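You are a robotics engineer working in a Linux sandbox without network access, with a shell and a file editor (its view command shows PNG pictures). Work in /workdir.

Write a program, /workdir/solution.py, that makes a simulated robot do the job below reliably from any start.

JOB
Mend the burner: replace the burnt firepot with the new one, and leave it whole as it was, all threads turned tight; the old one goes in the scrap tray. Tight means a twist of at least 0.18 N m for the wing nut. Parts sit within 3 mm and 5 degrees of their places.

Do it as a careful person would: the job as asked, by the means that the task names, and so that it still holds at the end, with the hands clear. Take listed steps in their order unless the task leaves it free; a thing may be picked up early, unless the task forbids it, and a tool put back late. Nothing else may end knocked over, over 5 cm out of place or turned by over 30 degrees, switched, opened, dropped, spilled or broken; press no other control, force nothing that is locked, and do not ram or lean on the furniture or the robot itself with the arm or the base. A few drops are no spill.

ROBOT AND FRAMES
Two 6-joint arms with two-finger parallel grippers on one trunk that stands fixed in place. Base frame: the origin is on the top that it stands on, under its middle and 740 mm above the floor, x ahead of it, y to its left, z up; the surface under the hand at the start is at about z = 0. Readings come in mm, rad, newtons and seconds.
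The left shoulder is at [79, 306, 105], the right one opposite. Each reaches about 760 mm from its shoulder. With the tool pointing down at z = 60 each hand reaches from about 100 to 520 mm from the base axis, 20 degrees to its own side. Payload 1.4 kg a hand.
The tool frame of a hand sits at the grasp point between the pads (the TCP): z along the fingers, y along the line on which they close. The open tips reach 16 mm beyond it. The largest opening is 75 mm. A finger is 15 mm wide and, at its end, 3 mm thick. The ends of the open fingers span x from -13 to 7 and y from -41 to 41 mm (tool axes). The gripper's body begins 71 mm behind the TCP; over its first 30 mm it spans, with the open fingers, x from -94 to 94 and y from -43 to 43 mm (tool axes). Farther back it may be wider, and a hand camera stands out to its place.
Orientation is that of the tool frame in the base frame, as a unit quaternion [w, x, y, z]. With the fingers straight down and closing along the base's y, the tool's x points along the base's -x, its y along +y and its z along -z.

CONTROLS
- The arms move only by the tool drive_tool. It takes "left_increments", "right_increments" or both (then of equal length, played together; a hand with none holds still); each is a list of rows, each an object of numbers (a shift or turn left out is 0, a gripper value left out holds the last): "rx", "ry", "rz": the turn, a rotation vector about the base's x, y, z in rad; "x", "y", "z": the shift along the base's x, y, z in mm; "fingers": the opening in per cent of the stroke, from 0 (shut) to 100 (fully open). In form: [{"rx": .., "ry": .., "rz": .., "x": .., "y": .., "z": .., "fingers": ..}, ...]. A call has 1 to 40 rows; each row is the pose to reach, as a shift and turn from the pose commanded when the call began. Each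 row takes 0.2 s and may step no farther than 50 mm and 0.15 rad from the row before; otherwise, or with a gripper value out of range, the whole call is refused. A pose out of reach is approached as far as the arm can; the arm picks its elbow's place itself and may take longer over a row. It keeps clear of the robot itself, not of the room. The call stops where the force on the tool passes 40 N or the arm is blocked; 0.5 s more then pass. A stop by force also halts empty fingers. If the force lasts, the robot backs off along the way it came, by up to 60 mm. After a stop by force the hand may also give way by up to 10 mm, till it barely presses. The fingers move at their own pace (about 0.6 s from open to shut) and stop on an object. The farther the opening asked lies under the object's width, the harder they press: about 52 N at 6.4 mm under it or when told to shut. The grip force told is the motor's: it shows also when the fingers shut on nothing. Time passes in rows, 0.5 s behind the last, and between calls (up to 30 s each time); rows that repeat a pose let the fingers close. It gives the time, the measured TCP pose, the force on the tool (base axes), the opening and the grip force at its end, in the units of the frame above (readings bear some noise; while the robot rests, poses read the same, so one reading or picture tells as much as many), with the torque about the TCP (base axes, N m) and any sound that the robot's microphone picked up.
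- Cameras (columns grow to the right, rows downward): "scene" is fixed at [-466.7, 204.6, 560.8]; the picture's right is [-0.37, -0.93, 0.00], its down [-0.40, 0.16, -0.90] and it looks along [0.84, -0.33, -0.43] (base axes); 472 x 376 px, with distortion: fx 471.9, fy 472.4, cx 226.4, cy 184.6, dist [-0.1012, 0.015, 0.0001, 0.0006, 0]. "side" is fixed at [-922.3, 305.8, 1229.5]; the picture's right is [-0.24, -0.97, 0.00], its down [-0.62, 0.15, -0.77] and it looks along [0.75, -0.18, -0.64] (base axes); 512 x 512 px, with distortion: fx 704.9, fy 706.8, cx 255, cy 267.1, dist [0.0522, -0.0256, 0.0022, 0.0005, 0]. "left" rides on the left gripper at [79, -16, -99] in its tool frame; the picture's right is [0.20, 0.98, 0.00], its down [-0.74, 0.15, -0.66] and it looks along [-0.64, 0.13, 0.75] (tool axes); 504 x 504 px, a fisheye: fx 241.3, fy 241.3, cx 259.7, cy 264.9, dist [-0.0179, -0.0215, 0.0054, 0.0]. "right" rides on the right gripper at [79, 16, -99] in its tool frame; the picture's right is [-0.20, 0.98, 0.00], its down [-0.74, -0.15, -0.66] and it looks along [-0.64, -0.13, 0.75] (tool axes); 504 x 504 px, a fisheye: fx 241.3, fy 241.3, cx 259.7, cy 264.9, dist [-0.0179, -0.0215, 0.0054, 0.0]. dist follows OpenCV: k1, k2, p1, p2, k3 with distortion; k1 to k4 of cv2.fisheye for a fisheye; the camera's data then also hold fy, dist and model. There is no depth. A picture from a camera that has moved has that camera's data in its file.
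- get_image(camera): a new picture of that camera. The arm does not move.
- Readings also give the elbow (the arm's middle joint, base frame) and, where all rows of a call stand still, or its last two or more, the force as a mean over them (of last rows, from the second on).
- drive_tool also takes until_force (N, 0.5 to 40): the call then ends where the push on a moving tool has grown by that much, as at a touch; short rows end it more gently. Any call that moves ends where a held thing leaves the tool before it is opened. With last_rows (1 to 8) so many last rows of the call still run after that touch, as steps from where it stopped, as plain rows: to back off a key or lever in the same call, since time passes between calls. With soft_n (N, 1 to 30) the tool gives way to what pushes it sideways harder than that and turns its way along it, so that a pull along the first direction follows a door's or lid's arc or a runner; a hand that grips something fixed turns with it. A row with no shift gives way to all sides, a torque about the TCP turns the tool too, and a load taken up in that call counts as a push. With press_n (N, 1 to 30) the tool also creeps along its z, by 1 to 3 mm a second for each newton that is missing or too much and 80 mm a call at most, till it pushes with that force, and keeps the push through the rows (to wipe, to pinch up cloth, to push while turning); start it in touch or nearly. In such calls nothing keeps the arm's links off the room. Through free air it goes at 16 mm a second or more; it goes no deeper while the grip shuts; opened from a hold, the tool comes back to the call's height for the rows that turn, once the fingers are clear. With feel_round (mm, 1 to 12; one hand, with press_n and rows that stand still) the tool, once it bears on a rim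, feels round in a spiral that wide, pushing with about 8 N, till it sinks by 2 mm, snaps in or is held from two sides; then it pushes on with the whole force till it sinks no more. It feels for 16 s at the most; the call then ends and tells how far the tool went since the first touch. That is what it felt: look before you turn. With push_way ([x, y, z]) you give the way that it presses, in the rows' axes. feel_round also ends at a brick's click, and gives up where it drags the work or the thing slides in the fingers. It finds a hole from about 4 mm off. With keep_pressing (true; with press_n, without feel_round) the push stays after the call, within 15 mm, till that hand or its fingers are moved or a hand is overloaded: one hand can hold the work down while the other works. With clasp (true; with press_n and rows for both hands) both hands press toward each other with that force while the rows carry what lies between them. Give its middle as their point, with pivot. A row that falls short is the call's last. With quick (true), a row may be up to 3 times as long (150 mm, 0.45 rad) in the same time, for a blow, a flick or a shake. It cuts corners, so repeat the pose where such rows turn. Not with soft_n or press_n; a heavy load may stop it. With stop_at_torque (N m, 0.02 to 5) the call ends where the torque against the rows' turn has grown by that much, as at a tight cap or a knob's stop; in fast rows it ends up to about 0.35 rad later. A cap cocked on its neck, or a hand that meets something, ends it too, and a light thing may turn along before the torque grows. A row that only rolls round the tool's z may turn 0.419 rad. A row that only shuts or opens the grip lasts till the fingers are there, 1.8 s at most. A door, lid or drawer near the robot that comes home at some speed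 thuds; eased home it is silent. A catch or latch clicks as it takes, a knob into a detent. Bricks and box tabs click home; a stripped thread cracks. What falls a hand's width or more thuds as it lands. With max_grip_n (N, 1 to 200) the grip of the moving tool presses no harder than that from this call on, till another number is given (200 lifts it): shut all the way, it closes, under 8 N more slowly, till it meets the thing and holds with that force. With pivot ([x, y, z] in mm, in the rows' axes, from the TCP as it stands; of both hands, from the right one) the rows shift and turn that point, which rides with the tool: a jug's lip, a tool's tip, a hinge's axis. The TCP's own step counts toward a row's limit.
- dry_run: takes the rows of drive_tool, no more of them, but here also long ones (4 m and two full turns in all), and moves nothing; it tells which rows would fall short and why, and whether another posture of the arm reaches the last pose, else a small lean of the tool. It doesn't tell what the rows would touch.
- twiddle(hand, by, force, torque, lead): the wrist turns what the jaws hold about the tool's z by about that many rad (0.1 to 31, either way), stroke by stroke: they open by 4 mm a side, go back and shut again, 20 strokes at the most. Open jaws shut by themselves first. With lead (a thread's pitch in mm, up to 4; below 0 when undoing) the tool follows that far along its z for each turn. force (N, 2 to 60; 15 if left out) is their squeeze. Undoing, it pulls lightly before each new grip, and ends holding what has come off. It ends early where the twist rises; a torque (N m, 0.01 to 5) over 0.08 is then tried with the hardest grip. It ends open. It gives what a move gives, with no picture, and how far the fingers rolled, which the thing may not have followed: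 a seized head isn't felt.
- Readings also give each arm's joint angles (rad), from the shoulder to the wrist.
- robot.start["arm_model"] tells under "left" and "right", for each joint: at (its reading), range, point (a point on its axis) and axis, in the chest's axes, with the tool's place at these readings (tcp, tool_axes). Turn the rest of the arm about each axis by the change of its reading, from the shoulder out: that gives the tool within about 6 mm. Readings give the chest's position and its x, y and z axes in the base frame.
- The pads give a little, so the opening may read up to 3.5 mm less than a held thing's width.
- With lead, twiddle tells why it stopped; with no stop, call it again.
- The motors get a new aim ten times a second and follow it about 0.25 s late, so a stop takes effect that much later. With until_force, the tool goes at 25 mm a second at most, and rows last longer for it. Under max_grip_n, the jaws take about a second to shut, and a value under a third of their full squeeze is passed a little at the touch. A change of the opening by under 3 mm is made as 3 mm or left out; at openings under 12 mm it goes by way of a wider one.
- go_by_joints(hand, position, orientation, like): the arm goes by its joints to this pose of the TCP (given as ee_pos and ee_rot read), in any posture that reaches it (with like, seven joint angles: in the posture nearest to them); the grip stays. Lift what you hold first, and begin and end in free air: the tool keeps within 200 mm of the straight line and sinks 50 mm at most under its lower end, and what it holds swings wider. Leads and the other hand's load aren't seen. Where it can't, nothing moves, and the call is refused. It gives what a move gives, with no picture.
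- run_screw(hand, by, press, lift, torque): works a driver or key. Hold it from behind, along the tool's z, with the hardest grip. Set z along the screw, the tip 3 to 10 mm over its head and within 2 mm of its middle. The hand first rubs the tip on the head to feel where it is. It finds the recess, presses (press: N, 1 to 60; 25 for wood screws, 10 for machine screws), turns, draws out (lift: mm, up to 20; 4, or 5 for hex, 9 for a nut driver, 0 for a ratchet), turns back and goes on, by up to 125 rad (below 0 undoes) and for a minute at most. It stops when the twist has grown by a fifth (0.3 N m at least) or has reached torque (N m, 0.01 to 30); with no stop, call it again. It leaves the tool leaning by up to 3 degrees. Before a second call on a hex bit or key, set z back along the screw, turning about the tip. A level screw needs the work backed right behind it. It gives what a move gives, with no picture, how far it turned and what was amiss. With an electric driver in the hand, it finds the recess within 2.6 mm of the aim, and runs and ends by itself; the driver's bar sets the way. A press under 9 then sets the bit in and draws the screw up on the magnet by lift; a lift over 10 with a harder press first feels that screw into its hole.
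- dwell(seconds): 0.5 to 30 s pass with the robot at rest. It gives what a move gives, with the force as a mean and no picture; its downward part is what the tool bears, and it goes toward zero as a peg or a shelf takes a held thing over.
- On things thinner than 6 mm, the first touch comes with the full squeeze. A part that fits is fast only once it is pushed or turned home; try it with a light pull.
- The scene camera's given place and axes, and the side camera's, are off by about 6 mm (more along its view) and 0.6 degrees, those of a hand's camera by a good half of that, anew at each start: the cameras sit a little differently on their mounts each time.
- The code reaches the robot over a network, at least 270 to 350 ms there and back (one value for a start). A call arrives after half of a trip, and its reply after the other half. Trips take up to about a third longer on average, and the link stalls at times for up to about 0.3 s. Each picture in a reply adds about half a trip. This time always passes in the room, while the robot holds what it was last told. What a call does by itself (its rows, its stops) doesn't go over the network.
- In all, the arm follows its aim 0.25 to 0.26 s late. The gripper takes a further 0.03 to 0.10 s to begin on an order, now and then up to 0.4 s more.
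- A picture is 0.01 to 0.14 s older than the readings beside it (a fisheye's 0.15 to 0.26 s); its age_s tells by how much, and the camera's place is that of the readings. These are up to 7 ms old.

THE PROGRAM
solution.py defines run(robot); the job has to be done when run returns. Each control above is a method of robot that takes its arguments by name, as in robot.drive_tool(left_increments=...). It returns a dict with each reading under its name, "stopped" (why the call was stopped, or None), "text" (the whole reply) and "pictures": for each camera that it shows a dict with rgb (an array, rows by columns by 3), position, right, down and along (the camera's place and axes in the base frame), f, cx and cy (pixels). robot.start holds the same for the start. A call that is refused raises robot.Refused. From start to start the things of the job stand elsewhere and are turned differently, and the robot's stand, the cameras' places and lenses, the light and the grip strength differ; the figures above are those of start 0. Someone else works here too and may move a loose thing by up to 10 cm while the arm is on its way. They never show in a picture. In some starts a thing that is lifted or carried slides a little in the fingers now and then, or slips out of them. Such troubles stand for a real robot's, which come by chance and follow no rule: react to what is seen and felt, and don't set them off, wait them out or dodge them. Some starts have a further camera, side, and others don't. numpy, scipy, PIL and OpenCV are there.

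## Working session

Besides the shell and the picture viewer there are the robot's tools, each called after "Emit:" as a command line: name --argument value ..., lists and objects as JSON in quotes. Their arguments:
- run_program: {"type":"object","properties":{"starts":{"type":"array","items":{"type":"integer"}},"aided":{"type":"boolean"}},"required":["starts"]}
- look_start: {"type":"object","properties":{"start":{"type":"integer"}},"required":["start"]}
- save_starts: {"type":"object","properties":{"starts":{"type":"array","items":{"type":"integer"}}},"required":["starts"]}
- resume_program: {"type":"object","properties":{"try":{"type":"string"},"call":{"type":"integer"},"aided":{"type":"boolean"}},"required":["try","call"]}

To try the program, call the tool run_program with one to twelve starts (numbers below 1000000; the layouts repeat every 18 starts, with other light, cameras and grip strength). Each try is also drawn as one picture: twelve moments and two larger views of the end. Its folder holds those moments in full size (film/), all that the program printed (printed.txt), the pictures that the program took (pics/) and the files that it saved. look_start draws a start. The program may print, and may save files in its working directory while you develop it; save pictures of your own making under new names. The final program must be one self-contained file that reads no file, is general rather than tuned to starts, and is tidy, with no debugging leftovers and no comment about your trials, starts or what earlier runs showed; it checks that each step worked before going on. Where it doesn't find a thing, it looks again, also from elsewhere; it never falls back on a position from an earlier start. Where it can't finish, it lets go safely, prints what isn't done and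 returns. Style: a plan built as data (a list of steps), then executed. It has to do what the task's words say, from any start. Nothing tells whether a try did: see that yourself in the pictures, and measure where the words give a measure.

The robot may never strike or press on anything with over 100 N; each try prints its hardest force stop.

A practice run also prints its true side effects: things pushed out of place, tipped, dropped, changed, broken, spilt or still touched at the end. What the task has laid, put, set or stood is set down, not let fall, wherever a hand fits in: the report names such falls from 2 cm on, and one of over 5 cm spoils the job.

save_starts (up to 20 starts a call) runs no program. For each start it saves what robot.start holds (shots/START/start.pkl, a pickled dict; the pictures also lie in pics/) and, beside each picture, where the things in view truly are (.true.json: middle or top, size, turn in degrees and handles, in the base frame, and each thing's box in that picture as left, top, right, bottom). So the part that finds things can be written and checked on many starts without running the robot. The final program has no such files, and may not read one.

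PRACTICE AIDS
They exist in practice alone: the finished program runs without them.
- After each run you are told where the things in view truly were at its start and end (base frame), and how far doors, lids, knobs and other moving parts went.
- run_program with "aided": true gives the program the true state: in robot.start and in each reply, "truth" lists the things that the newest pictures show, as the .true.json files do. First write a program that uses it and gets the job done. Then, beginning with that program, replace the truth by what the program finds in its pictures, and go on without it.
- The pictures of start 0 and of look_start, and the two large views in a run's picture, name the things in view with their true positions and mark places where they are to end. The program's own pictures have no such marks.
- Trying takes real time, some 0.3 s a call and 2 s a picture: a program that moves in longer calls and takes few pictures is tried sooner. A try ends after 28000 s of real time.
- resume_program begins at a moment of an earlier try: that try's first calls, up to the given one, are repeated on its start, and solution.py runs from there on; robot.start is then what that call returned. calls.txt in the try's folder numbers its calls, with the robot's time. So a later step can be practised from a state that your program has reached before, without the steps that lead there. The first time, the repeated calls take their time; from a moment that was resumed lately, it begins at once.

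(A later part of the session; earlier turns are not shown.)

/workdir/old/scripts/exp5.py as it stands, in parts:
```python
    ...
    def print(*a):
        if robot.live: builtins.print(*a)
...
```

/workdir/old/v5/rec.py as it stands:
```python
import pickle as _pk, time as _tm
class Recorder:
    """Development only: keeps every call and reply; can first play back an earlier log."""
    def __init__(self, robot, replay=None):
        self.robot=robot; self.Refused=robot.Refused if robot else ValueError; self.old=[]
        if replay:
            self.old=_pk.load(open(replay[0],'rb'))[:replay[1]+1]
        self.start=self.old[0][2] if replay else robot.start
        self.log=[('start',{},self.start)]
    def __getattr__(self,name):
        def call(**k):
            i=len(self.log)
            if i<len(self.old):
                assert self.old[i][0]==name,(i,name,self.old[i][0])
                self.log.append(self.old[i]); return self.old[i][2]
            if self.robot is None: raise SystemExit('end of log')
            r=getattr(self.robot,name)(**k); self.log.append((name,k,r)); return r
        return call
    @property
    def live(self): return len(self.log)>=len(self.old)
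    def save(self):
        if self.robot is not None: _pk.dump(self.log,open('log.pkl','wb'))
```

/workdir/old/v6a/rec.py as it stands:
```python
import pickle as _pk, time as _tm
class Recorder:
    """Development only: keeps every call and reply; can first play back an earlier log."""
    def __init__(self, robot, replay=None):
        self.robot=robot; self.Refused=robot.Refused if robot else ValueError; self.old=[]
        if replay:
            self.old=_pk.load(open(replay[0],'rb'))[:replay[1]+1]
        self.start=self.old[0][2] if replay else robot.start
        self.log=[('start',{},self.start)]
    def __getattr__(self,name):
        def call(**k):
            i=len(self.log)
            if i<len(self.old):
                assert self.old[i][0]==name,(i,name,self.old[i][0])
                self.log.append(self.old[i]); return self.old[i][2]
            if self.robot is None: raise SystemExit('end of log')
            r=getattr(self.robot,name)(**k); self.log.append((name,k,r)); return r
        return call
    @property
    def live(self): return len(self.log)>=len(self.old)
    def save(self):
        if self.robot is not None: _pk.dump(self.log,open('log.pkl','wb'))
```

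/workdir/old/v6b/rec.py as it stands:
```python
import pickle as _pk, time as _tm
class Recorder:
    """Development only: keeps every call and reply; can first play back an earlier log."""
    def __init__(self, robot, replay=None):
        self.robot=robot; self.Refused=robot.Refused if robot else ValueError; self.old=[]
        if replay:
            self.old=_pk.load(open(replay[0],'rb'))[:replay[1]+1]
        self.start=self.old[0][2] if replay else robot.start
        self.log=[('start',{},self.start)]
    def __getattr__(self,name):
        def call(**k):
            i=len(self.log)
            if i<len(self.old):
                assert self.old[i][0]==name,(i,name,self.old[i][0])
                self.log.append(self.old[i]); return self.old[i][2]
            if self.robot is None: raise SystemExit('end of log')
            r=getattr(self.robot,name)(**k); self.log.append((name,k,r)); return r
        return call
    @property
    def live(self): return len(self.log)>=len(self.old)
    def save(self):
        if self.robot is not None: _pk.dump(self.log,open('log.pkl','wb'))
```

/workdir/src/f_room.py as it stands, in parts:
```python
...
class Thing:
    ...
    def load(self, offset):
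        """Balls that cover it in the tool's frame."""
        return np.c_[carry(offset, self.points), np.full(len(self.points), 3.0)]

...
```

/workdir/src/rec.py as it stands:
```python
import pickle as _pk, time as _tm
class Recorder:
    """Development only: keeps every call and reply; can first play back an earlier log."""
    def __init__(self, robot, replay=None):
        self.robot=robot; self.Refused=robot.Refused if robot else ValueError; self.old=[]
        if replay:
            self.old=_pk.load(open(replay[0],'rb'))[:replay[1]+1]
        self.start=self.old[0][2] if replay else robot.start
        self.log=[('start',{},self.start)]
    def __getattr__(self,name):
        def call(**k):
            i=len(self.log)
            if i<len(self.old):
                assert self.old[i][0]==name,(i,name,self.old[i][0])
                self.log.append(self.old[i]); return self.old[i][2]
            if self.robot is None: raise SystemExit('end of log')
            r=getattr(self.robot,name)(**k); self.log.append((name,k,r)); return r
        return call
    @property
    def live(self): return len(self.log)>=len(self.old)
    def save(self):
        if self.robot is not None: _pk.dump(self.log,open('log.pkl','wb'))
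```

Emit:
run_program --starts '[97,98,99,100,101,102,103,104,105,106,108,114]' --aided true

```text
start 97: the program ran to its end; ended at 1516 s after 692 calls; force stops 0; side effects: none; picture: runs/019_start97/film.png
truly, at the start (base frame, mm): burner base middle [251.0, 82.0, 48.0], turned -92.0 degrees; new firepot middle [369.0, -102.0, 30.0], turned -4.0 degrees; baffle bar middle [236.0, 82.0, 92.0], turned -92.0 degrees; wing nut middle [238.0, 150.0, 98.0], turned -92.0 degrees; wing nut middle [234.0, 14.0, 98.0], turned -92.0 degrees; burnt firepot middle [236.0, 82.0, 52.0], turned -92.0 degrees; scrap tray top [510.0, -273.0, 4.0], turned 12.0 degrees; scrap tray middle [510.0, -273.0, 11.0], turned 12.0 degrees; white tile shard middle [163.0, 516.0, 9.0], turned -136.0 degrees; leaflet middle [548.0, 154.0, 133.0], turned -38.0 degrees
truly, at the end (base frame, mm): burner base middle [251.0, 82.0, 48.0], turned -92.0 degrees; new firepot middle [236.0, 82.0, 52.0], turned 88.0 degrees; baffle bar middle [236.0, 84.0, 92.0], turned 88.0 degrees; wing nut middle [238.0, 151.0, 98.0], turned 47.0 degrees; wing nut middle [234.0, 15.0, 98.0], turned -152.0 degrees; burnt firepot middle [507.0, -273.0, 34.0], turned -168.0 degrees; scrap tray top [510.0, -273.0, 4.0], turned 12.0 degrees; white tile shard middle [163.0, 516.0, 9.0], turned -136.0 degrees; scrap tray middle [510.0, -273.0, 11.0], turned 12.0 degrees; leaflet middle [548.0, 154.0, 133.0], turned -38.0 degrees
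Trouble: the right arm was test drop
Trouble: the right arm was test drop
Trouble: the right arm was stopped in row 1 (right hand): the held thing left the tool; the commanded pose is now the m
Trouble: the left arm was test drop
The burner is mended.

start 98: the program ran to its end; ended at 1284 s after 525 calls; force stops 0; side effects: none; picture: runs/019_start98/film.png
truly, at the start (base frame, mm): burner base middle [252.0, -53.0, 48.0], turned -46.0 degrees; new firepot middle [444.0, 173.0, 30.0], turned -95.0 degrees; baffle bar middle [242.0, -63.0, 92.0], turned -46.0 degrees; wing nut middle [194.0, -15.0, 98.0], turned -46.0 degrees; wing nut middle [289.0, -112.0, 98.0], turned -46.0 degrees; burnt firepot middle [242.0, -63.0, 52.0], turned -46.0 degrees; scrap tray top [471.0, -18.0, 4.0], turned -67.0 degrees; leaflet middle [378.0, 377.0, 133.0], turned -3.0 degrees; scrap tray middle [471.0, -18.0, 11.0], turned -67.0 degrees
truly, at the end (base frame, mm): burner base middle [252.0, -53.0, 48.0], turned -45.0 degrees; new firepot middle [242.0, -62.0, 52.0], turned 135.0 degrees; baffle bar middle [243.0, -64.0, 92.0], turned -44.0 degrees; wing nut middle [194.0, -15.0, 98.0], turned 150.0 degrees; wing nut middle [290.0, -112.0, 98.0], turned 123.0 degrees; burnt firepot middle [471.0, -16.0, 34.0], turned 98.0 degrees; scrap tray top [471.0, -18.0, 4.0], turned -67.0 degrees; leaflet middle [378.0, 377.0, 133.0], turned -3.0 degrees
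Trouble: the bar didn't come along
Trouble: the old pot didn't come along
Trouble: the new pot didn't come along
Trouble: the right arm was test drop
The burner is mended.

start 99: the program ran to its end; ended at 1047 s after 448 calls; force stops 0; side effects: none; picture: runs/019_start99/film.png
truly, at the start (base frame, mm): burner base middle [268.0, -122.0, 48.0], turned -96.0 degrees; new firepot middle [499.0, -327.0, 30.0], turned 51.0 degrees; baffle bar middle [253.0, -120.0, 92.0], turned -96.0 degrees; wing nut middle [260.0, -52.0, 98.0], turned -96.0 degrees; wing nut middle [246.0, -188.0, 98.0], turned -96.0 degrees; burnt firepot middle [253.0, -120.0, 52.0], turned -96.0 degrees; scrap tray top [300.0, -335.0, 4.0], turned -76.0 degrees; scrap tray middle [300.0, -335.0, 11.0], turned -76.0 degrees; white tile shard middle [680.0, 250.0, 9.0], turned 179.0 degrees; leaflet middle [709.0, -159.0, 133.0], turned -96.0 degrees
truly, at the end (base frame, mm): burner base middle [268.0, -122.0, 48.0], turned -96.0 degrees; new firepot middle [253.0, -120.0, 52.0], turned 84.0 degrees; baffle bar middle [253.0, -120.0, 92.0], turned -96.0 degrees; wing nut middle [260.0, -53.0, 98.0], turned -42.0 degrees; wing nut middle [246.0, -188.0, 98.0], turned 120.0 degrees; burnt firepot middle [300.0, -336.0, 34.0], turned 104.0 degrees; scrap tray top [300.0, -335.0, 4.0], turned -76.0 degrees; scrap tray middle [300.0, -335.0, 11.0], turned -76.0 degrees
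Trouble: the right arm was test drop
The burner is mended.

start 100: the program ran to its end; ended at 1371 s after 658 calls; force stops 0; side effects: none; picture: runs/019_start100/film.png
truly, at the start (base frame, mm): burner base middle [272.0, 325.0, 48.0], turned -90.0 degrees; new firepot middle [408.0, 297.0, 30.0], turned -112.0 degrees; baffle bar middle [257.0, 326.0, 92.0], turned -90.0 degrees; wing nut middle [257.0, 394.0, 98.0], turned -90.0 degrees; wing nut middle [256.0, 258.0, 98.0], turned -90.0 degrees; burnt firepot middle [257.0, 326.0, 52.0], turned -90.0 degrees; scrap tray top [534.0, -29.0, 4.0], turned 13.0 degrees; leaflet middle [687.0, 374.0, 133.0], turned -100.0 degrees; scrap tray middle [534.0, -29.0, 11.0], turned 13.0 degrees
truly, at the end (base frame, mm): burner base middle [271.0, 325.0, 48.0], turned -90.0 degrees; new firepot middle [256.0, 326.0, 52.0], turned 90.0 degrees; baffle bar middle [255.0, 325.0, 92.0], turned -90.0 degrees; wing nut middle [257.0, 393.0, 98.0], turned -83.0 degrees; wing nut middle [256.0, 257.0, 98.0], turned 71.0 degrees; burnt firepot middle [537.0, -27.0, 34.0], turned -167.0 degrees; scrap tray top [534.0, -29.0, 4.0], turned 13.0 degrees
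Trouble: the left arm was test drop
Trouble: the left arm was test drop
Trouble: the fingers missed the second nut
The burner is mended.

start 101: the program ran to its end; ended at 1293 s after 527 calls; force stops 0; side effects: none; picture: runs/019_start101/film.png
truly, at the start (base frame, mm): burner base middle [220.0, 113.0, 48.0], turned -48.0 degrees; new firepot middle [456.0, -126.0, 30.0], turned -167.0 degrees; baffle bar middle [209.0, 102.0, 92.0], turned -48.0 degrees; wing nut middle [163.0, 153.0, 98.0], turned -48.0 degrees; wing nut middle [254.0, 52.0, 98.0], turned -48.0 degrees; burnt firepot middle [209.0, 102.0, 52.0], turned -48.0 degrees; scrap tray top [610.0, 112.0, 4.0], turned -20.0 degrees; leaflet middle [419.0, 356.0, 133.0], turned -1.0 degrees; scrap tray middle [610.0, 112.0, 11.0], turned -20.0 degrees
truly, at the end (base frame, mm): burner base middle [220.0, 112.0, 48.0], turned -48.0 degrees; new firepot middle [210.0, 102.0, 52.0], turned -48.0 degrees; baffle bar middle [209.0, 101.0, 92.0], turned -47.0 degrees; wing nut middle [163.0, 152.0, 98.0], turned -141.0 degrees; wing nut middle [255.0, 52.0, 98.0], turned 34.0 degrees; burnt firepot middle [613.0, 110.0, 34.0], turned -21.0 degrees; scrap tray top [610.0, 112.0, 4.0], turned -20.0 degrees; leaflet middle [419.0, 356.0, 133.0], turned -1.0 degrees
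Trouble: the right arm was test drop
Trouble: the bar didn't come along
The burner is mended.

start 102: the program ran to its end; ended at 1186 s after 489 calls; force stops 0; side effects: none; picture: runs/019_start102/film.png
truly, at the start (base frame, mm): burner base middle [304.0, -141.0, 48.0], turned -79.0 degrees; new firepot middle [226.0, -433.0, 30.0], turned -127.0 degrees; baffle bar middle [289.0, -144.0, 92.0], turned -79.0 degrees; wing nut middle [276.0, -77.0, 98.0], turned -79.0 degrees; wing nut middle [303.0, -211.0, 98.0], turned -79.0 degrees; burnt firepot middle [289.0, -144.0, 52.0], turned -79.0 degrees; scrap tray top [477.0, -562.0, 4.0], turned -16.0 degrees; leaflet middle [650.0, -256.0, 133.0], turned -79.0 degrees; scrap tray middle [477.0, -562.0, 11.0], turned -16.0 degrees; white tile shard middle [680.0, 250.0, 9.0], turned 179.0 degrees
truly, at the end (base frame, mm): burner base middle [304.0, -141.0, 48.0], turned -79.0 degrees; new firepot middle [290.0, -144.0, 52.0], turned 101.0 degrees; baffle bar middle [289.0, -144.0, 92.0], turned -78.0 degrees; wing nut middle [276.0, -77.0, 98.0], turned 133.0 degrees; wing nut middle [303.0, -211.0, 98.0], turned 105.0 degrees; burnt firepot middle [478.0, -562.0, 34.0], turned 164.0 degrees; scrap tray top [477.0, -562.0, 4.0], turned -16.0 degrees; scrap tray middle [477.0, -562.0, 11.0], turned -16.0 degrees; leaflet middle [650.0, -256.0, 133.0], turned -79.0 degrees
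Trouble: the right arm was test drop
Trouble: the second nut didn't come along
The burner is mended.

start 103: the program ran to its end; ended at 1372 s after 601 calls; force stops 0; side effects: none; picture: runs/019_start103/film.png
truly, at the start (base frame, mm): burner base middle [266.0, 36.0, 48.0], turned -77.0 degrees; new firepot middle [432.0, -92.0, 30.0], turned 93.0 degrees; baffle bar middle [251.0, 32.0, 92.0], turned -77.0 degrees; wing nut middle [236.0, 99.0, 98.0], turned -77.0 degrees; wing nut middle [266.0, -34.0, 98.0], turned -77.0 degrees; burnt firepot middle [251.0, 32.0, 52.0], turned -77.0 degrees; scrap tray top [561.0, -341.0, 4.0], turned 62.0 degrees; leaflet middle [504.0, 208.0, 133.0], turned -44.0 degrees; scrap tray middle [561.0, -341.0, 11.0], turned 62.0 degrees; white tile shard middle [233.0, 445.0, 9.0], turned -136.0 degrees
truly, at the end (base frame, mm): burner base middle [267.0, 37.0, 48.0], turned -77.0 degrees; new firepot middle [253.0, 33.0, 52.0], turned -78.0 degrees; baffle bar middle [253.0, 33.0, 92.0], turned -78.0 degrees; wing nut middle [237.0, 100.0, 98.0], turned 45.0 degrees; wing nut middle [267.0, -32.0, 98.0], turned -71.0 degrees; burnt firepot middle [563.0, -341.0, 34.0], turned -177.0 degrees; scrap tray top [562.0, -341.0, 4.0], turned 62.0 degrees; white tile shard middle [233.0, 445.0, 9.0], turned -136.0 degrees; leaflet middle [504.0, 208.0, 133.0], turned -44.0 degrees; scrap tray middle [562.0, -341.0, 11.0], turned 62.0 degrees
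Trouble: the left arm was test drop
Trouble: the old pot didn't come along
The burner is mended.

start 104: the program ran to its end; ended at 1101 s after 475 calls; force stops 0; side effects: none; picture: runs/019_start104/film.png
truly, at the start (base frame, mm): burner base middle [210.0, -24.0, 48.0], turned -45.0 degrees; new firepot middle [273.0, -203.0, 30.0], turned 78.0 degrees; baffle bar middle [199.0, -34.0, 92.0], turned -45.0 degrees; wing nut middle [152.0, 14.0, 98.0], turned -45.0 degrees; wing nut middle [247.0, -83.0, 98.0], turned -45.0 degrees; burnt firepot middle [199.0, -34.0, 52.0], turned -45.0 degrees; scrap tray top [432.0, -88.0, 4.0], turned -7.0 degrees; leaflet middle [543.0, 197.0, 133.0], turned -49.0 degrees; scrap tray middle [432.0, -88.0, 11.0], turned -7.0 degrees
truly, at the end (base frame, mm): burner base middle [210.0, -24.0, 48.0], turned -46.0 degrees; new firepot middle [199.0, -35.0, 52.0], turned -46.0 degrees; baffle bar middle [200.0, -35.0, 92.0], turned -46.0 degrees; wing nut middle [152.0, 14.0, 98.0], turned 14.0 degrees; wing nut middle [247.0, -83.0, 98.0], turned 131.0 degrees; burnt firepot middle [431.0, -88.0, 34.0], turned -7.0 degrees; scrap tray top [432.0, -88.0, 4.0], turned -7.0 degrees; white tile shard middle [163.0, 516.0, 9.0], turned -136.0 degrees; leaflet middle [543.0, 197.0, 133.0], turned -49.0 degrees; scrap tray middle [432.0, -88.0, 11.0], turned -7.0 degrees
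Trouble: the bar didn't come along
The burner is mended.

start 105: the program ran to its end; ended at 1530 s after 645 calls; force stops 0; side effects: none; picture: runs/019_start105/film.png
truly, at the start (base frame, mm): burner base middle [235.0, 47.0, 48.0], turned -93.0 degrees; new firepot middle [236.0, -277.0, 30.0], turned 133.0 degrees; baffle bar middle [220.0, 48.0, 92.0], turned -93.0 degrees; wing nut middle [223.0, 116.0, 98.0], turned -93.0 degrees; wing nut middle [217.0, -20.0, 98.0], turned -93.0 degrees; burnt firepot middle [220.0, 48.0, 52.0], turned -93.0 degrees; scrap tray top [424.0, -283.0, 4.0], turned 171.0 degrees; scrap tray middle [424.0, -283.0, 11.0], turned 171.0 degrees; leaflet middle [528.0, 121.0, 133.0], turned -43.0 degrees; white tile shard middle [163.0, 516.0, 9.0], turned -136.0 degrees
truly, at the end (base frame, mm): burner base middle [235.0, 47.0, 48.0], turned -93.0 degrees; new firepot middle [221.0, 49.0, 52.0], turned -93.0 degrees; baffle bar middle [221.0, 48.0, 92.0], turned -93.0 degrees; wing nut middle [223.0, 116.0, 98.0], turned -172.0 degrees; wing nut middle [217.0, -20.0, 98.0], turned -38.0 degrees; burnt firepot middle [426.0, -283.0, 34.0], turned 171.0 degrees; scrap tray top [424.0, -283.0, 4.0], turned 171.0 degrees; scrap tray middle [424.0, -283.0, 11.0], turned 171.0 degrees; white tile shard middle [163.0, 516.0, 9.0], turned -136.0 degrees; leaflet middle [534.0, 127.0, 133.0], turned -43.0 degrees
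Trouble: the right arm was test drop
Trouble: the right arm was test drop
Trouble: the right arm was test drop
Trouble: the right arm was test drop
The burner is mended.

start 106: the program ran to its end; ended at 1486 s after 604 calls; force stops 0; side effects: none; picture: runs/019_start106/film.png
truly, at the start (base frame, mm): burner base middle [324.0, -146.0, 48.0], turned -81.0 degrees; new firepot middle [352.0, -353.0, 30.0], turned -116.0 degrees; baffle bar middle [309.0, -148.0, 92.0], turned -81.0 degrees; wing nut middle [299.0, -81.0, 98.0], turned -81.0 degrees; wing nut middle [320.0, -215.0, 98.0], turned -81.0 degrees; burnt firepot middle [309.0, -148.0, 52.0], turned -81.0 degrees; scrap tray top [338.0, -577.0, 4.0], turned 23.0 degrees; leaflet middle [698.0, -225.0, 133.0], turned -92.0 degrees; white tile shard middle [680.0, 250.0, 9.0], turned 179.0 degrees; scrap tray middle [338.0, -577.0, 11.0], turned 23.0 degrees
truly, at the end (base frame, mm): burner base middle [324.0, -146.0, 48.0], turned -81.0 degrees; new firepot middle [310.0, -147.0, 52.0], turned 99.0 degrees; baffle bar middle [310.0, -148.0, 92.0], turned -81.0 degrees; wing nut middle [299.0, -81.0, 98.0], turned 129.0 degrees; wing nut middle [320.0, -215.0, 98.0], turned 101.0 degrees; burnt firepot middle [339.0, -580.0, 34.0], turned 23.0 degrees; scrap tray top [338.0, -577.0, 4.0], turned 23.0 degrees; scrap tray middle [338.0, -577.0, 11.0], turned 23.0 degrees
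Trouble: the right arm was test drop
Trouble: the old pot didn't come along
Trouble: the new pot didn't come along
Trouble: the right arm was test drop
Trouble: the right arm was test drop
The burner is mended.

start 108: the program ran to its end; ended at 1584 s after 785 calls; force stops 0; side effects: none; picture: runs/019_start108/film.png
truly, at the start (base frame, mm): burner base middle [250.0, 88.0, 48.0], turned -58.0 degrees; new firepot middle [288.0, -143.0, 30.0], turned 48.0 degrees; baffle bar middle [238.0, 81.0, 92.0], turned -58.0 degrees; wing nut middle [202.0, 138.0, 98.0], turned -58.0 degrees; wing nut middle [273.0, 23.0, 98.0], turned -58.0 degrees; burnt firepot middle [238.0, 81.0, 52.0], turned -58.0 degrees; scrap tray top [455.0, -184.0, 4.0], turned 11.0 degrees; scrap tray middle [455.0, -184.0, 11.0], turned 11.0 degrees; white tile shard middle [163.0, 516.0, 9.0], turned -136.0 degrees; leaflet middle [524.0, 174.0, 133.0], turned -40.0 degrees
truly, at the end (base frame, mm): burner base middle [251.0, 88.0, 48.0], turned -58.0 degrees; new firepot middle [238.0, 81.0, 52.0], turned 122.0 degrees; baffle bar middle [238.0, 79.0, 92.0], turned -59.0 degrees; wing nut middle [202.0, 138.0, 98.0], turned 39.0 degrees; wing nut middle [273.0, 23.0, 98.0], turned -160.0 degrees; burnt firepot middle [457.0, -183.0, 34.0], turned 131.0 degrees; scrap tray top [455.0, -183.0, 4.0], turned 11.0 degrees; white tile shard middle [163.0, 516.0, 9.0], turned -136.0 degrees; leaflet middle [524.0, 174.0, 133.0], turned -40.0 degrees; scrap tray middle [455.0, -183.0, 11.0], turned 11.0 degrees
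Trouble: the bar didn't come along
Trouble: the old pot didn't come along
Trouble: the right arm was test drop
Trouble: the left arm was test drop
The burner is mended.

start 114: the program ran to its end; ended at 1328 s after 565 calls; force stops 0; side effects: none; picture: runs/019_start114/film.png
truly, at the start (base frame, mm): burner base middle [312.0, -173.0, 48.0], turned 8.0 degrees; new firepot middle [515.0, -257.0, 30.0], turned 143.0 degrees; baffle bar middle [314.0, -188.0, 92.0], turned 8.0 degrees; wing nut middle [247.0, -197.0, 98.0], turned 8.0 degrees; wing nut middle [382.0, -178.0, 98.0], turned 8.0 degrees; burnt firepot middle [314.0, -188.0, 52.0], turned 8.0 degrees; scrap tray top [612.0, -77.0, 4.0], turned 131.0 degrees; leaflet middle [478.0, 197.0, 133.0], turned 16.0 degrees; scrap tray middle [612.0, -77.0, 11.0], turned 131.0 degrees
truly, at the end (base frame, mm): burner base middle [312.0, -173.0, 48.0], turned 8.0 degrees; new firepot middle [315.0, -188.0, 52.0], turned -172.0 degrees; baffle bar middle [315.0, -188.0, 92.0], turned 8.0 degrees; wing nut middle [247.0, -197.0, 98.0], turned 103.0 degrees; wing nut middle [382.0, -178.0, 98.0], turned 107.0 degrees; burnt firepot middle [616.0, -77.0, 34.0], turned 12.0 degrees; scrap tray top [615.0, -76.0, 4.0], turned 131.0 degrees; leaflet middle [478.0, 197.0, 133.0], turned 16.0 degrees
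Trouble: the right arm was test drop
Trouble: the new pot didn't come along
Trouble: the right arm was test drop
Trouble: the right arm was test drop
The burner is mended.
```

```bash
cd /workdir && cat > /tmp/q9.py <<'E'
import pickle,sys
for run in sys.argv[1:]:
    L=pickle.load(open(f'/workdir/runs/{run}/log.pkl','rb')); last={}
    for i,(n,k,r) in enumerate(L):
        for t in r.get('truth',[]):
            if t['name'] in('leaflet','scrap tray','burner base') and 'centre' in t:
                c=tuple(t['centre'])
                if t['name'] in last and max(abs(a-b) for a,b in zip(c,last[t['name']][1]))>1.5: print(run,t['name'],last[t['name']],'->',i,c)
                last[t['name']]=(i,c)
E
./py /tmp/q9.py 019_start105 019_start114; grep -h -E "TESTDROP|!!|STOP" runs/019_start105/notes.txt | grep -v "torque" | cut -c1-170; echo; grep -c . /dev/null; for s in 97 98 99 100 101 102 103 104 105 106 108 114; do echo $s $(grep -h tighten runs/019_start$s/notes.txt | awk '{print $4,$8}') blocked $(grep -c "!!.*blocked" runs/019_start$s/notes.txt); done
```

```text
019_start105 leaflet (165, (528.0, 121.0, 133.0)) -> 195 (534.0, 127.0, 133.0)
019_start114 scrap tray (241, (613.0, -77.0, 11.0)) -> 242 (615.0, -76.0, 11.0)
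165 442    TESTDROP bar [233.6 43.8 133.2 85.5 0.5] in burner [-1.9 -6.8 131.6 -0.7 0.3]
167 445    !! Trouble('the right arm was test drop')
272 703    TESTDROP old pot [228.9 54.9 116.4 86.3 4.1] in burner [10.0 -3.7 114.9 0.3 4.0]
274 707    !! Trouble('the right arm was test drop')
377 906       TESTDROP bar [444.9 -499.2 33.2 30.1 0.1] in burner [-529.3 -257.5 37.7 -55.8 0.6]
379 910       !! Trouble('the right arm was test drop')
440 1039      TESTDROP first nut [295.2 -155.7 34.0 -31.0 0.2] in burner [-196.0 -83.4 33.1 -117.1 0.3]
442 1043      !! Trouble('the right arm was test drop')

0
97 False 0.07 True 0.46 True 0.44 blocked 0
98 True 0.40 True 0.49 blocked 0
99 True 0.39 True 0.47 blocked 0
100 True 0.54 False 0.18 False 0.18 False 0.11 True 0.47 blocked 0
101 True 0.40 True 0.45 blocked 0
102 True 0.35 True 0.41 blocked 0
103 True 0.42 True 0.42 blocked 0
104 True 0.43 True 0.45 blocked 0
105 True 0.43 True 0.41 blocked 0
106 True 0.44 True 0.43 blocked 0
108 False 0.19 False 0.17 True 0.44 False 0.12 False 0.20 True 0.39 blocked 0
114 True 0.38 True 0.40 blocked 0
```

View /workdir/runs/019_start105/film.png

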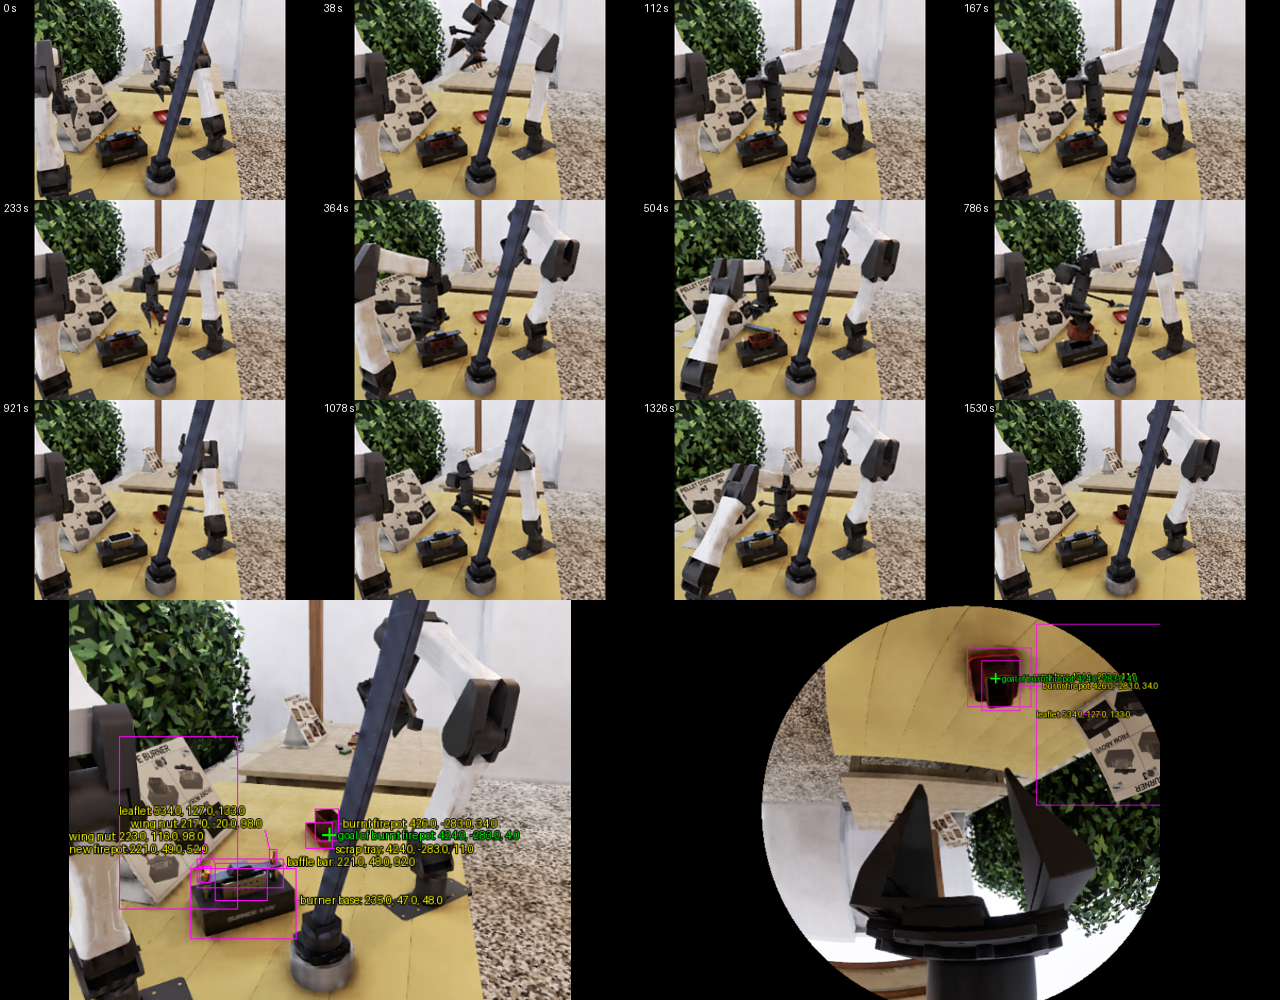

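```bash
cd /workdir && ls && wc -l src/*.py && cat build.sh && ls runs | tail -15
```

```text
build.sh
cases
cmd85.npy
cs.py
dev.py
fake.py
fake2.py
jb.py
mkset.py
old
pics
postures.pkl
py
replay.py
rp.py
runs
shots
show_truth.py
solution.py
src
start0
sv.py
tcase.py
true7.pkl
true8.pkl
u1.py
u7.py
w1.py
w5.py
w6.py
   253 src/a_geom.py
   136 src/b_fit.py
    90 src/c_arm.py
    91 src/d_models.py
   309 src/e_hand.py
   286 src/f_room.py
   415 src/g_sight.py
   704 src/h_job.py
    45 src/i_plan.py
    22 src/rec.py
   101 src/z_dev.py
  2452 total
#!/bin/bash
# usage: build.sh final | build.sh dev [run n] | build.sh to FILE
cd /workdir
core() { first=1; for f in src/[a-i]_*.py; do [ $first ] || { echo; echo; }; first=; cat $f; done; }
if [ "$1" = final ]; then core > solution.py; exit; fi
if [ -n "$2" ]; then R="REPLAY=('/workdir/runs/$2/log.pkl',$3)"; else R="REPLAY=None"; fi
(core; cat src/rec.py; echo "$R"; echo "DROPS=${DROPS:-None}"; cat src/z_dev.py) > solution.py
017_start95
017_start96
018_start85
019_start100
019_start101
019_start102
019_start103
019_start104
019_start105
019_start106
019_start108
019_start114
019_start97
019_start98
019_start99
```

```bash
cd /workdir && sed -n 1,400p runs/019_start105/notes.txt | awk 'NR>=1' | grep -n -E "^(16[3-9]|1[7-9][0-9])\b" | cut -c1-220 | head -60; head -5 runs/019_start105/notes.txt | cut -c1-200; ls runs/019_start105
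```

```text
193:163 438    see bar OK ex0.79/179/c0 d [-0.3 0.2 -0.1 0.2 0.0 0.1] loc [1.6 0.2 22.9 -0.2 8.1 -0.1] err [6 -1 2 -1] tilt0 
194:164 440  ways l1.0/0 r1.2/8 l2.2/8 
195:164 440  park bar
196:164 440   free_spot right 3.7 [320.0 -450.0 0.0 0.0 0.0] 
197:164 440   set_down bar
198:164 440    way right vias 2 gap 34 
199:165 442    TESTDROP bar [233.6 43.8 133.2 85.5 0.5] in burner [-1.9 -6.8 131.6 -0.7 0.3]
200:167 445    !! Trouble('the right arm was test drop')
201:167 445 recover
202:170 450 lay_aside bar
203:170 450  search bar
204:171 451   way right vias 0 gap 49 
205:173 454   see burner OK ex0.82/330/c1 d [1.3 -0.6 0.1 -0.3 -0.3 0.1] at [226.6 46.6 1.3 86.3 0.2]  
206:173 454   way right vias 0 gap 64 
207:175 458   see burner OK ex0.84/314/c1 d [-1.1 0.0 -0.7 -0.2 0.0 -0.0] at [226.0 46.0 0.8 86.1 0.3]  
208:175 458   way right vias 0 gap 66 
209:177 462   see burner OK ex0.84/337/c1 d [0.1 -0.6 -1.1 -0.2 -0.0 0.0] at [226.0 46.0 0.3 86.2 0.3]  
210:177 462   track_down bar True reach 200 [394.3 -28.8 20.0 -143.0 180.0] inb [-63 -173 10] lie (180, 0)  cpu9.6
211:177 462   way right vias 0 gap 30 
212:179 476   see burner OK ex0.79/79/c1 d [-1.7 1.3 -0.9 0.2 0.3 -0.1] at [224.8 45.0 -0.2 86.0 0.1]  
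213:179 476   way right vias 2 gap 32 
214:181 480   way right vias 2 gap 40 
215:183 485   track_down bar True reach 70 [421.4 -18.0 20.0 34.9 180.0] inb [-49 -200 10] lie (180, 0)  cpu9.2
216:183 485  ways r2.5/180 r2.5/180 l3.5/180 
217:183 485  take bar
218:183 485   ways r0.0/180 r0.0/180 l1.0/180 
219:183 485   pick bar
220:183 485    come_to left bar 57 41
221:183 485     way right vias 0 gap 42 
222:184 499     way left vias 2 gap 33 
223:186 504     see bar OK ex0.79/143/c2 d [2.2 3.1 -5.3 -0.5 0.1 -0.3] at [425.0 -19.3 23.0 35.2 179.7]  
224:186 504    aim left bar 1.80
225:189 508     reach miss 1.7 [-0.4 0.5 -3.0] F[6 -6 2] 
226:190 508     see bar OK ex0.75/157/c1 d [-0.3 -0.5 0.6 -0.2 -0.5 0.2] at [424.5 -19.0 22.5 35.1 179.4]  
227:190 508    aim left bar 1.10
228:192 511     reach miss 1.0 [0.5 0.2 1.8] F[-3 5 -2] 
229:193 511     see bar OK ex0.71/160/c1 d [0.4 0.7 -0.3 -0.2 -0.1 -0.1] at [424.9 -19.2 22.5 35.1 179.2]  
230:195 515    taken left gap 27.5 lean 180 
231:197 517    see bar OK ex0.80/134/c1 d [0.2 -0.0 0.3 -0.1 -0.2 0.1] loc [0.1 -0.0 10.8 -0.1 179.6 -0.2] err [8 -8 3 -1] tilt180 
232:198 519  tip bar
233:198 519   free_spot left 7.7 [461.5 -125.0 22.1 90.0 122.0] 
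234:198 519   set_down bar
235:198 519    way left vias 2 gap 4 
0 0 wake
2 4  rest
2 4   way left vias 2 gap -14 
3 6   way right vias 0 gap 23 
4 9 survey
calls.txt
film
film.png
log.pkl
notes.txt
pics
printed.txt
solution.py
```

```bash
cd /workdir && cat /tmp/q9.py; ./py /tmp/q9.py 019_start105 2>&1 | tail -12 | cut -c1-200; grep -n "def \|^class " src/[e-i]_*.py | cut -c1-120
```

```text
import pickle,sys
for run in sys.argv[1:]:
    L=pickle.load(open(f'/workdir/runs/{run}/log.pkl','rb')); last={}
    for i,(n,k,r) in enumerate(L):
        for t in r.get('truth',[]):
            if t['name'] in('leaflet','scrap tray','burner base') and 'centre' in t:
                c=tuple(t['centre'])
                if t['name'] in last and max(abs(a-b) for a,b in zip(c,last[t['name']][1]))>1.5: print(run,t['name'],last[t['name']],'->',i,c)
                last[t['name']]=(i,c)
019_start105 leaflet (165, (528.0, 121.0, 133.0)) -> 195 (534.0, 127.0, 133.0)
src/e_hand.py:3:class Trouble(Exception):
src/e_hand.py:7:class Belief:
src/e_hand.py:10:    def __init__(self):
src/e_hand.py:13:    def add(self, spread):
src/e_hand.py:18:    def loosen(self, part, cover):
src/e_hand.py:21:    def fade(self, part, keep, spread):
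src/e_hand.py:28:    def slope(self, pose_at, part):
src/e_hand.py:35:    def surprise(self, slope, off, noise):
src/e_hand.py:38:    def learn(self, slope, off, noise):
src/e_hand.py:58:def paced(count):
src/e_hand.py:64:class Hand:
src/e_hand.py:72:    def __init__(self, robot, side, belief):
src/e_hand.py:90:    def take(self, reply):
src/e_hand.py:97:    def pose_at(self, mean, angles=None):
src/e_hand.py:103:    def tool(self):
src/e_hand.py:107:    def burden(self):
src/e_hand.py:111:    def solve(self, pose):
src/e_hand.py:121:    def leaning(self, pose, most=1.0, room=0.04):
src/e_hand.py:133:    def posture(self, pose):
src/e_hand.py:137:    def balls(self, angles, opening=None, load=None):
src/e_hand.py:145:    def sag_slope(self, angles):
src/e_hand.py:151:    def sag(self, angles):
src/e_hand.py:154:    def aims(self, goals):
src/e_hand.py:166:    def send(self, poses, opening=None, quick=False, **options):
src/e_hand.py:197:    def drive(self, goals, opening=None, free=True, wait=0, **options):
src/e_hand.py:214:    def line(self, pose, step=30.0):
src/e_hand.py:221:    def arc(self, origin, goal, step=42.0, swing=0.25):
src/e_hand.py:228:    def miss(self, pose):
src/e_hand.py:233:    def go(self, goals, opening=None, **options):
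src/e_hand.py:243:    def reach(self, pose, within=1.2, step=20.0, tries=4, free=True):
src/e_hand.py:254:    def rise(self, height, step=15.0, free=True):
src/e_hand.py:258:    def lower(self, pose, heights):
src/e_hand.py:266:    def wiggle(self, pose, point):
src/e_hand.py:272:    def grip(self, opening):
src/e_hand.py:275:    def relax(self):
src/e_hand.py:278:    def let_go(self, opening):
src/e_hand.py:284:    def holds(self, thing):
src/e_hand.py:289:    def frame_picture(self, data):
src/e_hand.py:298:    def look(self):
src/e_hand.py:301:    def find_mount(self, pictures):
src/f_room.py:30:def tilted(tilt):
src/f_room.py:34:def over_table(tool, opening):
src/f_room.py:40:class Thing:
src/f_room.py:47:    def __init__(self, name, shape, belief, patch=None, lies=(), rise=0.0, weight=0.0, top=0.0, red=Fal
src/f_room.py:61:    def set(self, holder, pose, shift=0.0, tilt=0.0):
src/f_room.py:69:    def lose(self):
src/f_room.py:74:    def loosen(self, shift, tilt):
src/f_room.py:78:    def pose_at(self, mean):
src/f_room.py:83:    def pose(self):
src/f_room.py:87:    def local(self):
src/f_room.py:92:    def place(self):
src/f_room.py:96:    def underside(self):
src/f_room.py:100:    def known(self):
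src/f_room.py:104:    def held(self):
src/f_room.py:108:    def standing(self):
src/f_room.py:112:    def grasp(self):
src/f_room.py:116:    def resting(self, tilt):
src/f_room.py:121:    def grasps(self, lie):
src/f_room.py:133:    def pinches(self):
src/f_room.py:149:    def load(self, offset):
src/f_room.py:153:    def distance(self, points):
src/f_room.py:165:def high_posture(swing, roll=0.0, shoulder=-0.1):
src/f_room.py:170:class Room:
src/f_room.py:173:    def __init__(self, hands, things):
src/f_room.py:177:    def other(self, hand):
src/f_room.py:180:    def rest(self, hand):
src/f_room.py:183:    def obstacles(self, but=()):
src/f_room.py:186:    def gaps(self, hand, middles, radii, things, parked=True):
src/f_room.py:197:    def clearance(self, hand, angles, parked=True):
src/f_room.py:203:    def hidden(self, hand, tool, thing):
src/f_room.py:210:    def effort(self, hand, poses, opening, thing, support=None, load=None):
src/f_room.py:232:    def way(self, hand, goal, parked=True):
src/f_room.py:237:        def judge(vias):
src/f_room.py:250:        def lifted(angles, height, back=0):
src/f_room.py:272:    def travel(self, hand, goal, opening=None, parked=True):
src/f_room.py:283:    def settle(self, hand):
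src/g_sight.py:7:def ramp(values, zero, one):
src/g_sight.py:11:def colours(picture):
src/g_sight.py:29:def likeness(picture, part):
src/g_sight.py:33:    def spread(looks):
src/g_sight.py:42:def colours_at(picture, camera, points):
src/g_sight.py:49:def plane(span, step, height=0.0):
src/g_sight.py:55:def stencil(length, width, yaw, step, reach, middle=(0, 0)):
src/g_sight.py:63:def mean_under(layer, weights):
src/g_sight.py:67:def stands_out(picture, thing, pose, screens):
src/g_sight.py:84:def patches(picture, camera, thing, span):
src/g_sight.py:105:def on_map(chart, points):
src/g_sight.py:111:def bare_table(views):
src/g_sight.py:118:def leaflet_pose(views, bare):
src/g_sight.py:140:def filling(thing, count, random):
src/g_sight.py:147:class Cloud:
src/g_sight.py:150:    def __init__(self, part, reach, evidence, random):
src/g_sight.py:158:    def score(self, axes, middles):
src/g_sight.py:163:    def poses(self, count=2400):
src/g_sight.py:165:        def turns(spread):
src/g_sight.py:193:class Eyes:
src/g_sight.py:196:    def __init__(self, belief, things, burner):
src/g_sight.py:201:    def scenery(self, picture, thing):
src/g_sight.py:212:    def view(self, picture, thing):
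src/g_sight.py:214:        def pose_at(mean):
src/g_sight.py:220:    def expected(self, picture, thing):
src/g_sight.py:232:    def elsewhere(self, picture, thing):
src/g_sight.py:247:    def learn(self, picture, thing, fit, rough=0.0):
src/g_sight.py:253:    def alike(self, picture, thing, fit):
src/g_sight.py:261:    def agrees(self, picture, thing, fit):
src/g_sight.py:265:    def adopt(self, picture, thing, fit, rough=0.0):
src/g_sight.py:271:    def discover(self, pictures, thing):
src/g_sight.py:284:    def see(self, picture, thing):
src/g_sight.py:316:    def note_looks(self, picture, part):
src/g_sight.py:322:    def strange(self, picture, part):
src/g_sight.py:324:        def due(height, within):
src/g_sight.py:339:    def signs(self, picture, part):
src/g_sight.py:344:    def evidence(self, views, part, points):
src/g_sight.py:360:    def fix_view(self, picture, mark):
src/g_sight.py:368:    def at_rest(self, part, pose):
src/g_sight.py:381:    def track_down(self, pictures, part, reach):
src/g_sight.py:383:        def fits(pose):
src/g_sight.py:387:        def worth(pose, fits):
src/h_job.py:6:class Strokes:
src/h_job.py:9:    def __init__(self, hand, seat, grasp, low):
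src/h_job.py:13:    def take(self, grasp):
src/h_job.py:16:    def upright(self, yaw, height):
src/h_job.py:20:    def pose(self, yaw, height):
src/h_job.py:24:    def sweep(self, yaws, heights, step):
src/h_job.py:29:    def swing(self, yaws, height):
src/h_job.py:35:    def comes_up(self, yaw, height):
src/h_job.py:57:def tray_poses():
src/h_job.py:68:class Job:
src/h_job.py:71:    def __init__(self, robot):
src/h_job.py:104:    def wake(self):
src/h_job.py:112:    def rest(self):
src/h_job.py:116:    def overview(self, views):
src/h_job.py:123:    def survey(self):
src/h_job.py:142:    def watch(self, hand, *things):
src/h_job.py:151:    def viewpoints(self, hands, place, height):
src/h_job.py:153:        def postures(hand):
src/h_job.py:167:    def pictures_of(self, place, height):
src/h_job.py:175:    def search(self, part):
src/h_job.py:188:    def look_for(self, hand, thing):
src/h_job.py:197:    def check(self, hand, thing):
src/h_job.py:207:    def come_to(self, hand, goal, thing, height, opening=None):
src/h_job.py:215:    def aim(self, hand, goal, thing, within, looks=3, free=True):
src/h_job.py:229:    def effort(self, hand, thing, grasp, pose, support=None, held=False):
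src/h_job.py:235:    def way_in(self, hand, thing, grasp, seat):
src/h_job.py:258:    def ways(self, thing, lie, price=lambda hand, grasp: 0):
src/h_job.py:267:    def ways_to(self, thing, seat):
src/h_job.py:270:    def ways_to_tip(self, thing):
src/h_job.py:272:        def price(_, grasp):
src/h_job.py:278:    def best_pick(self, thing, ways, pose, support=None, bound=np.inf):
src/h_job.py:293:    def free_spot(self, thing, hand, grasp, tilt, onward=None):
src/h_job.py:329:    def pick(self, thing, way):
src/h_job.py:330:        def goal():
src/h_job.py:361:    def taken(self, hand, thing, grasp):
src/h_job.py:365:    def leave(self, thing, place, support, spread):
src/h_job.py:373:    def set_down(self, thing, place, support=None):
src/h_job.py:375:        def goal():
src/h_job.py:394:    def park(self, thing, onward=None):
src/h_job.py:401:    def take(self, thing, ways):
src/h_job.py:417:    def tip(self, thing):
src/h_job.py:426:    def stand_up(self, thing):
src/h_job.py:439:    def fetch(self, thing, seat):
src/h_job.py:452:    def lay_aside(self, thing, seat):
src/h_job.py:468:    def lies_in(self, thing, tray):
src/h_job.py:476:    def discard(self, thing, seat):
src/h_job.py:484:    def off_seat(self, thing, seat):
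src/h_job.py:487:    def seated(self, thing, seat):
src/h_job.py:491:    def fit_in(self, thing, seat):
src/h_job.py:493:        def goal(shift=(0, 0), height=0.0):
src/h_job.py:522:    def set_nut(self, nut, seat, yaw, height):
src/h_job.py:526:    def on_stud(self, nut, seat):
src/h_job.py:535:    def come_to_nut(self, nut, seat, twist):
src/h_job.py:554:    def stroke(self, strokes, nut, yaws, step, limit):
src/h_job.py:567:    def lifts_off(self, strokes, nut, yaw):
src/h_job.py:578:    def unscrew(self, nut, seat):
src/h_job.py:605:    def take_off(self, nut, seat):
src/h_job.py:611:    def start_thread(self, nut, seat):
src/h_job.py:613:        def goal(shift=(0, 0), height=STUD_TOP):
src/h_job.py:638:    def screw_on(self, nut, seat):
src/h_job.py:669:    def tighten(self, strokes, nut, enough):
src/h_job.py:684:    def recover(self):
src/h_job.py:699:    def give_up(self):
src/i_plan.py:21:def attempt(robot, action, *arguments):
src/i_plan.py:31:def run(robot):
```

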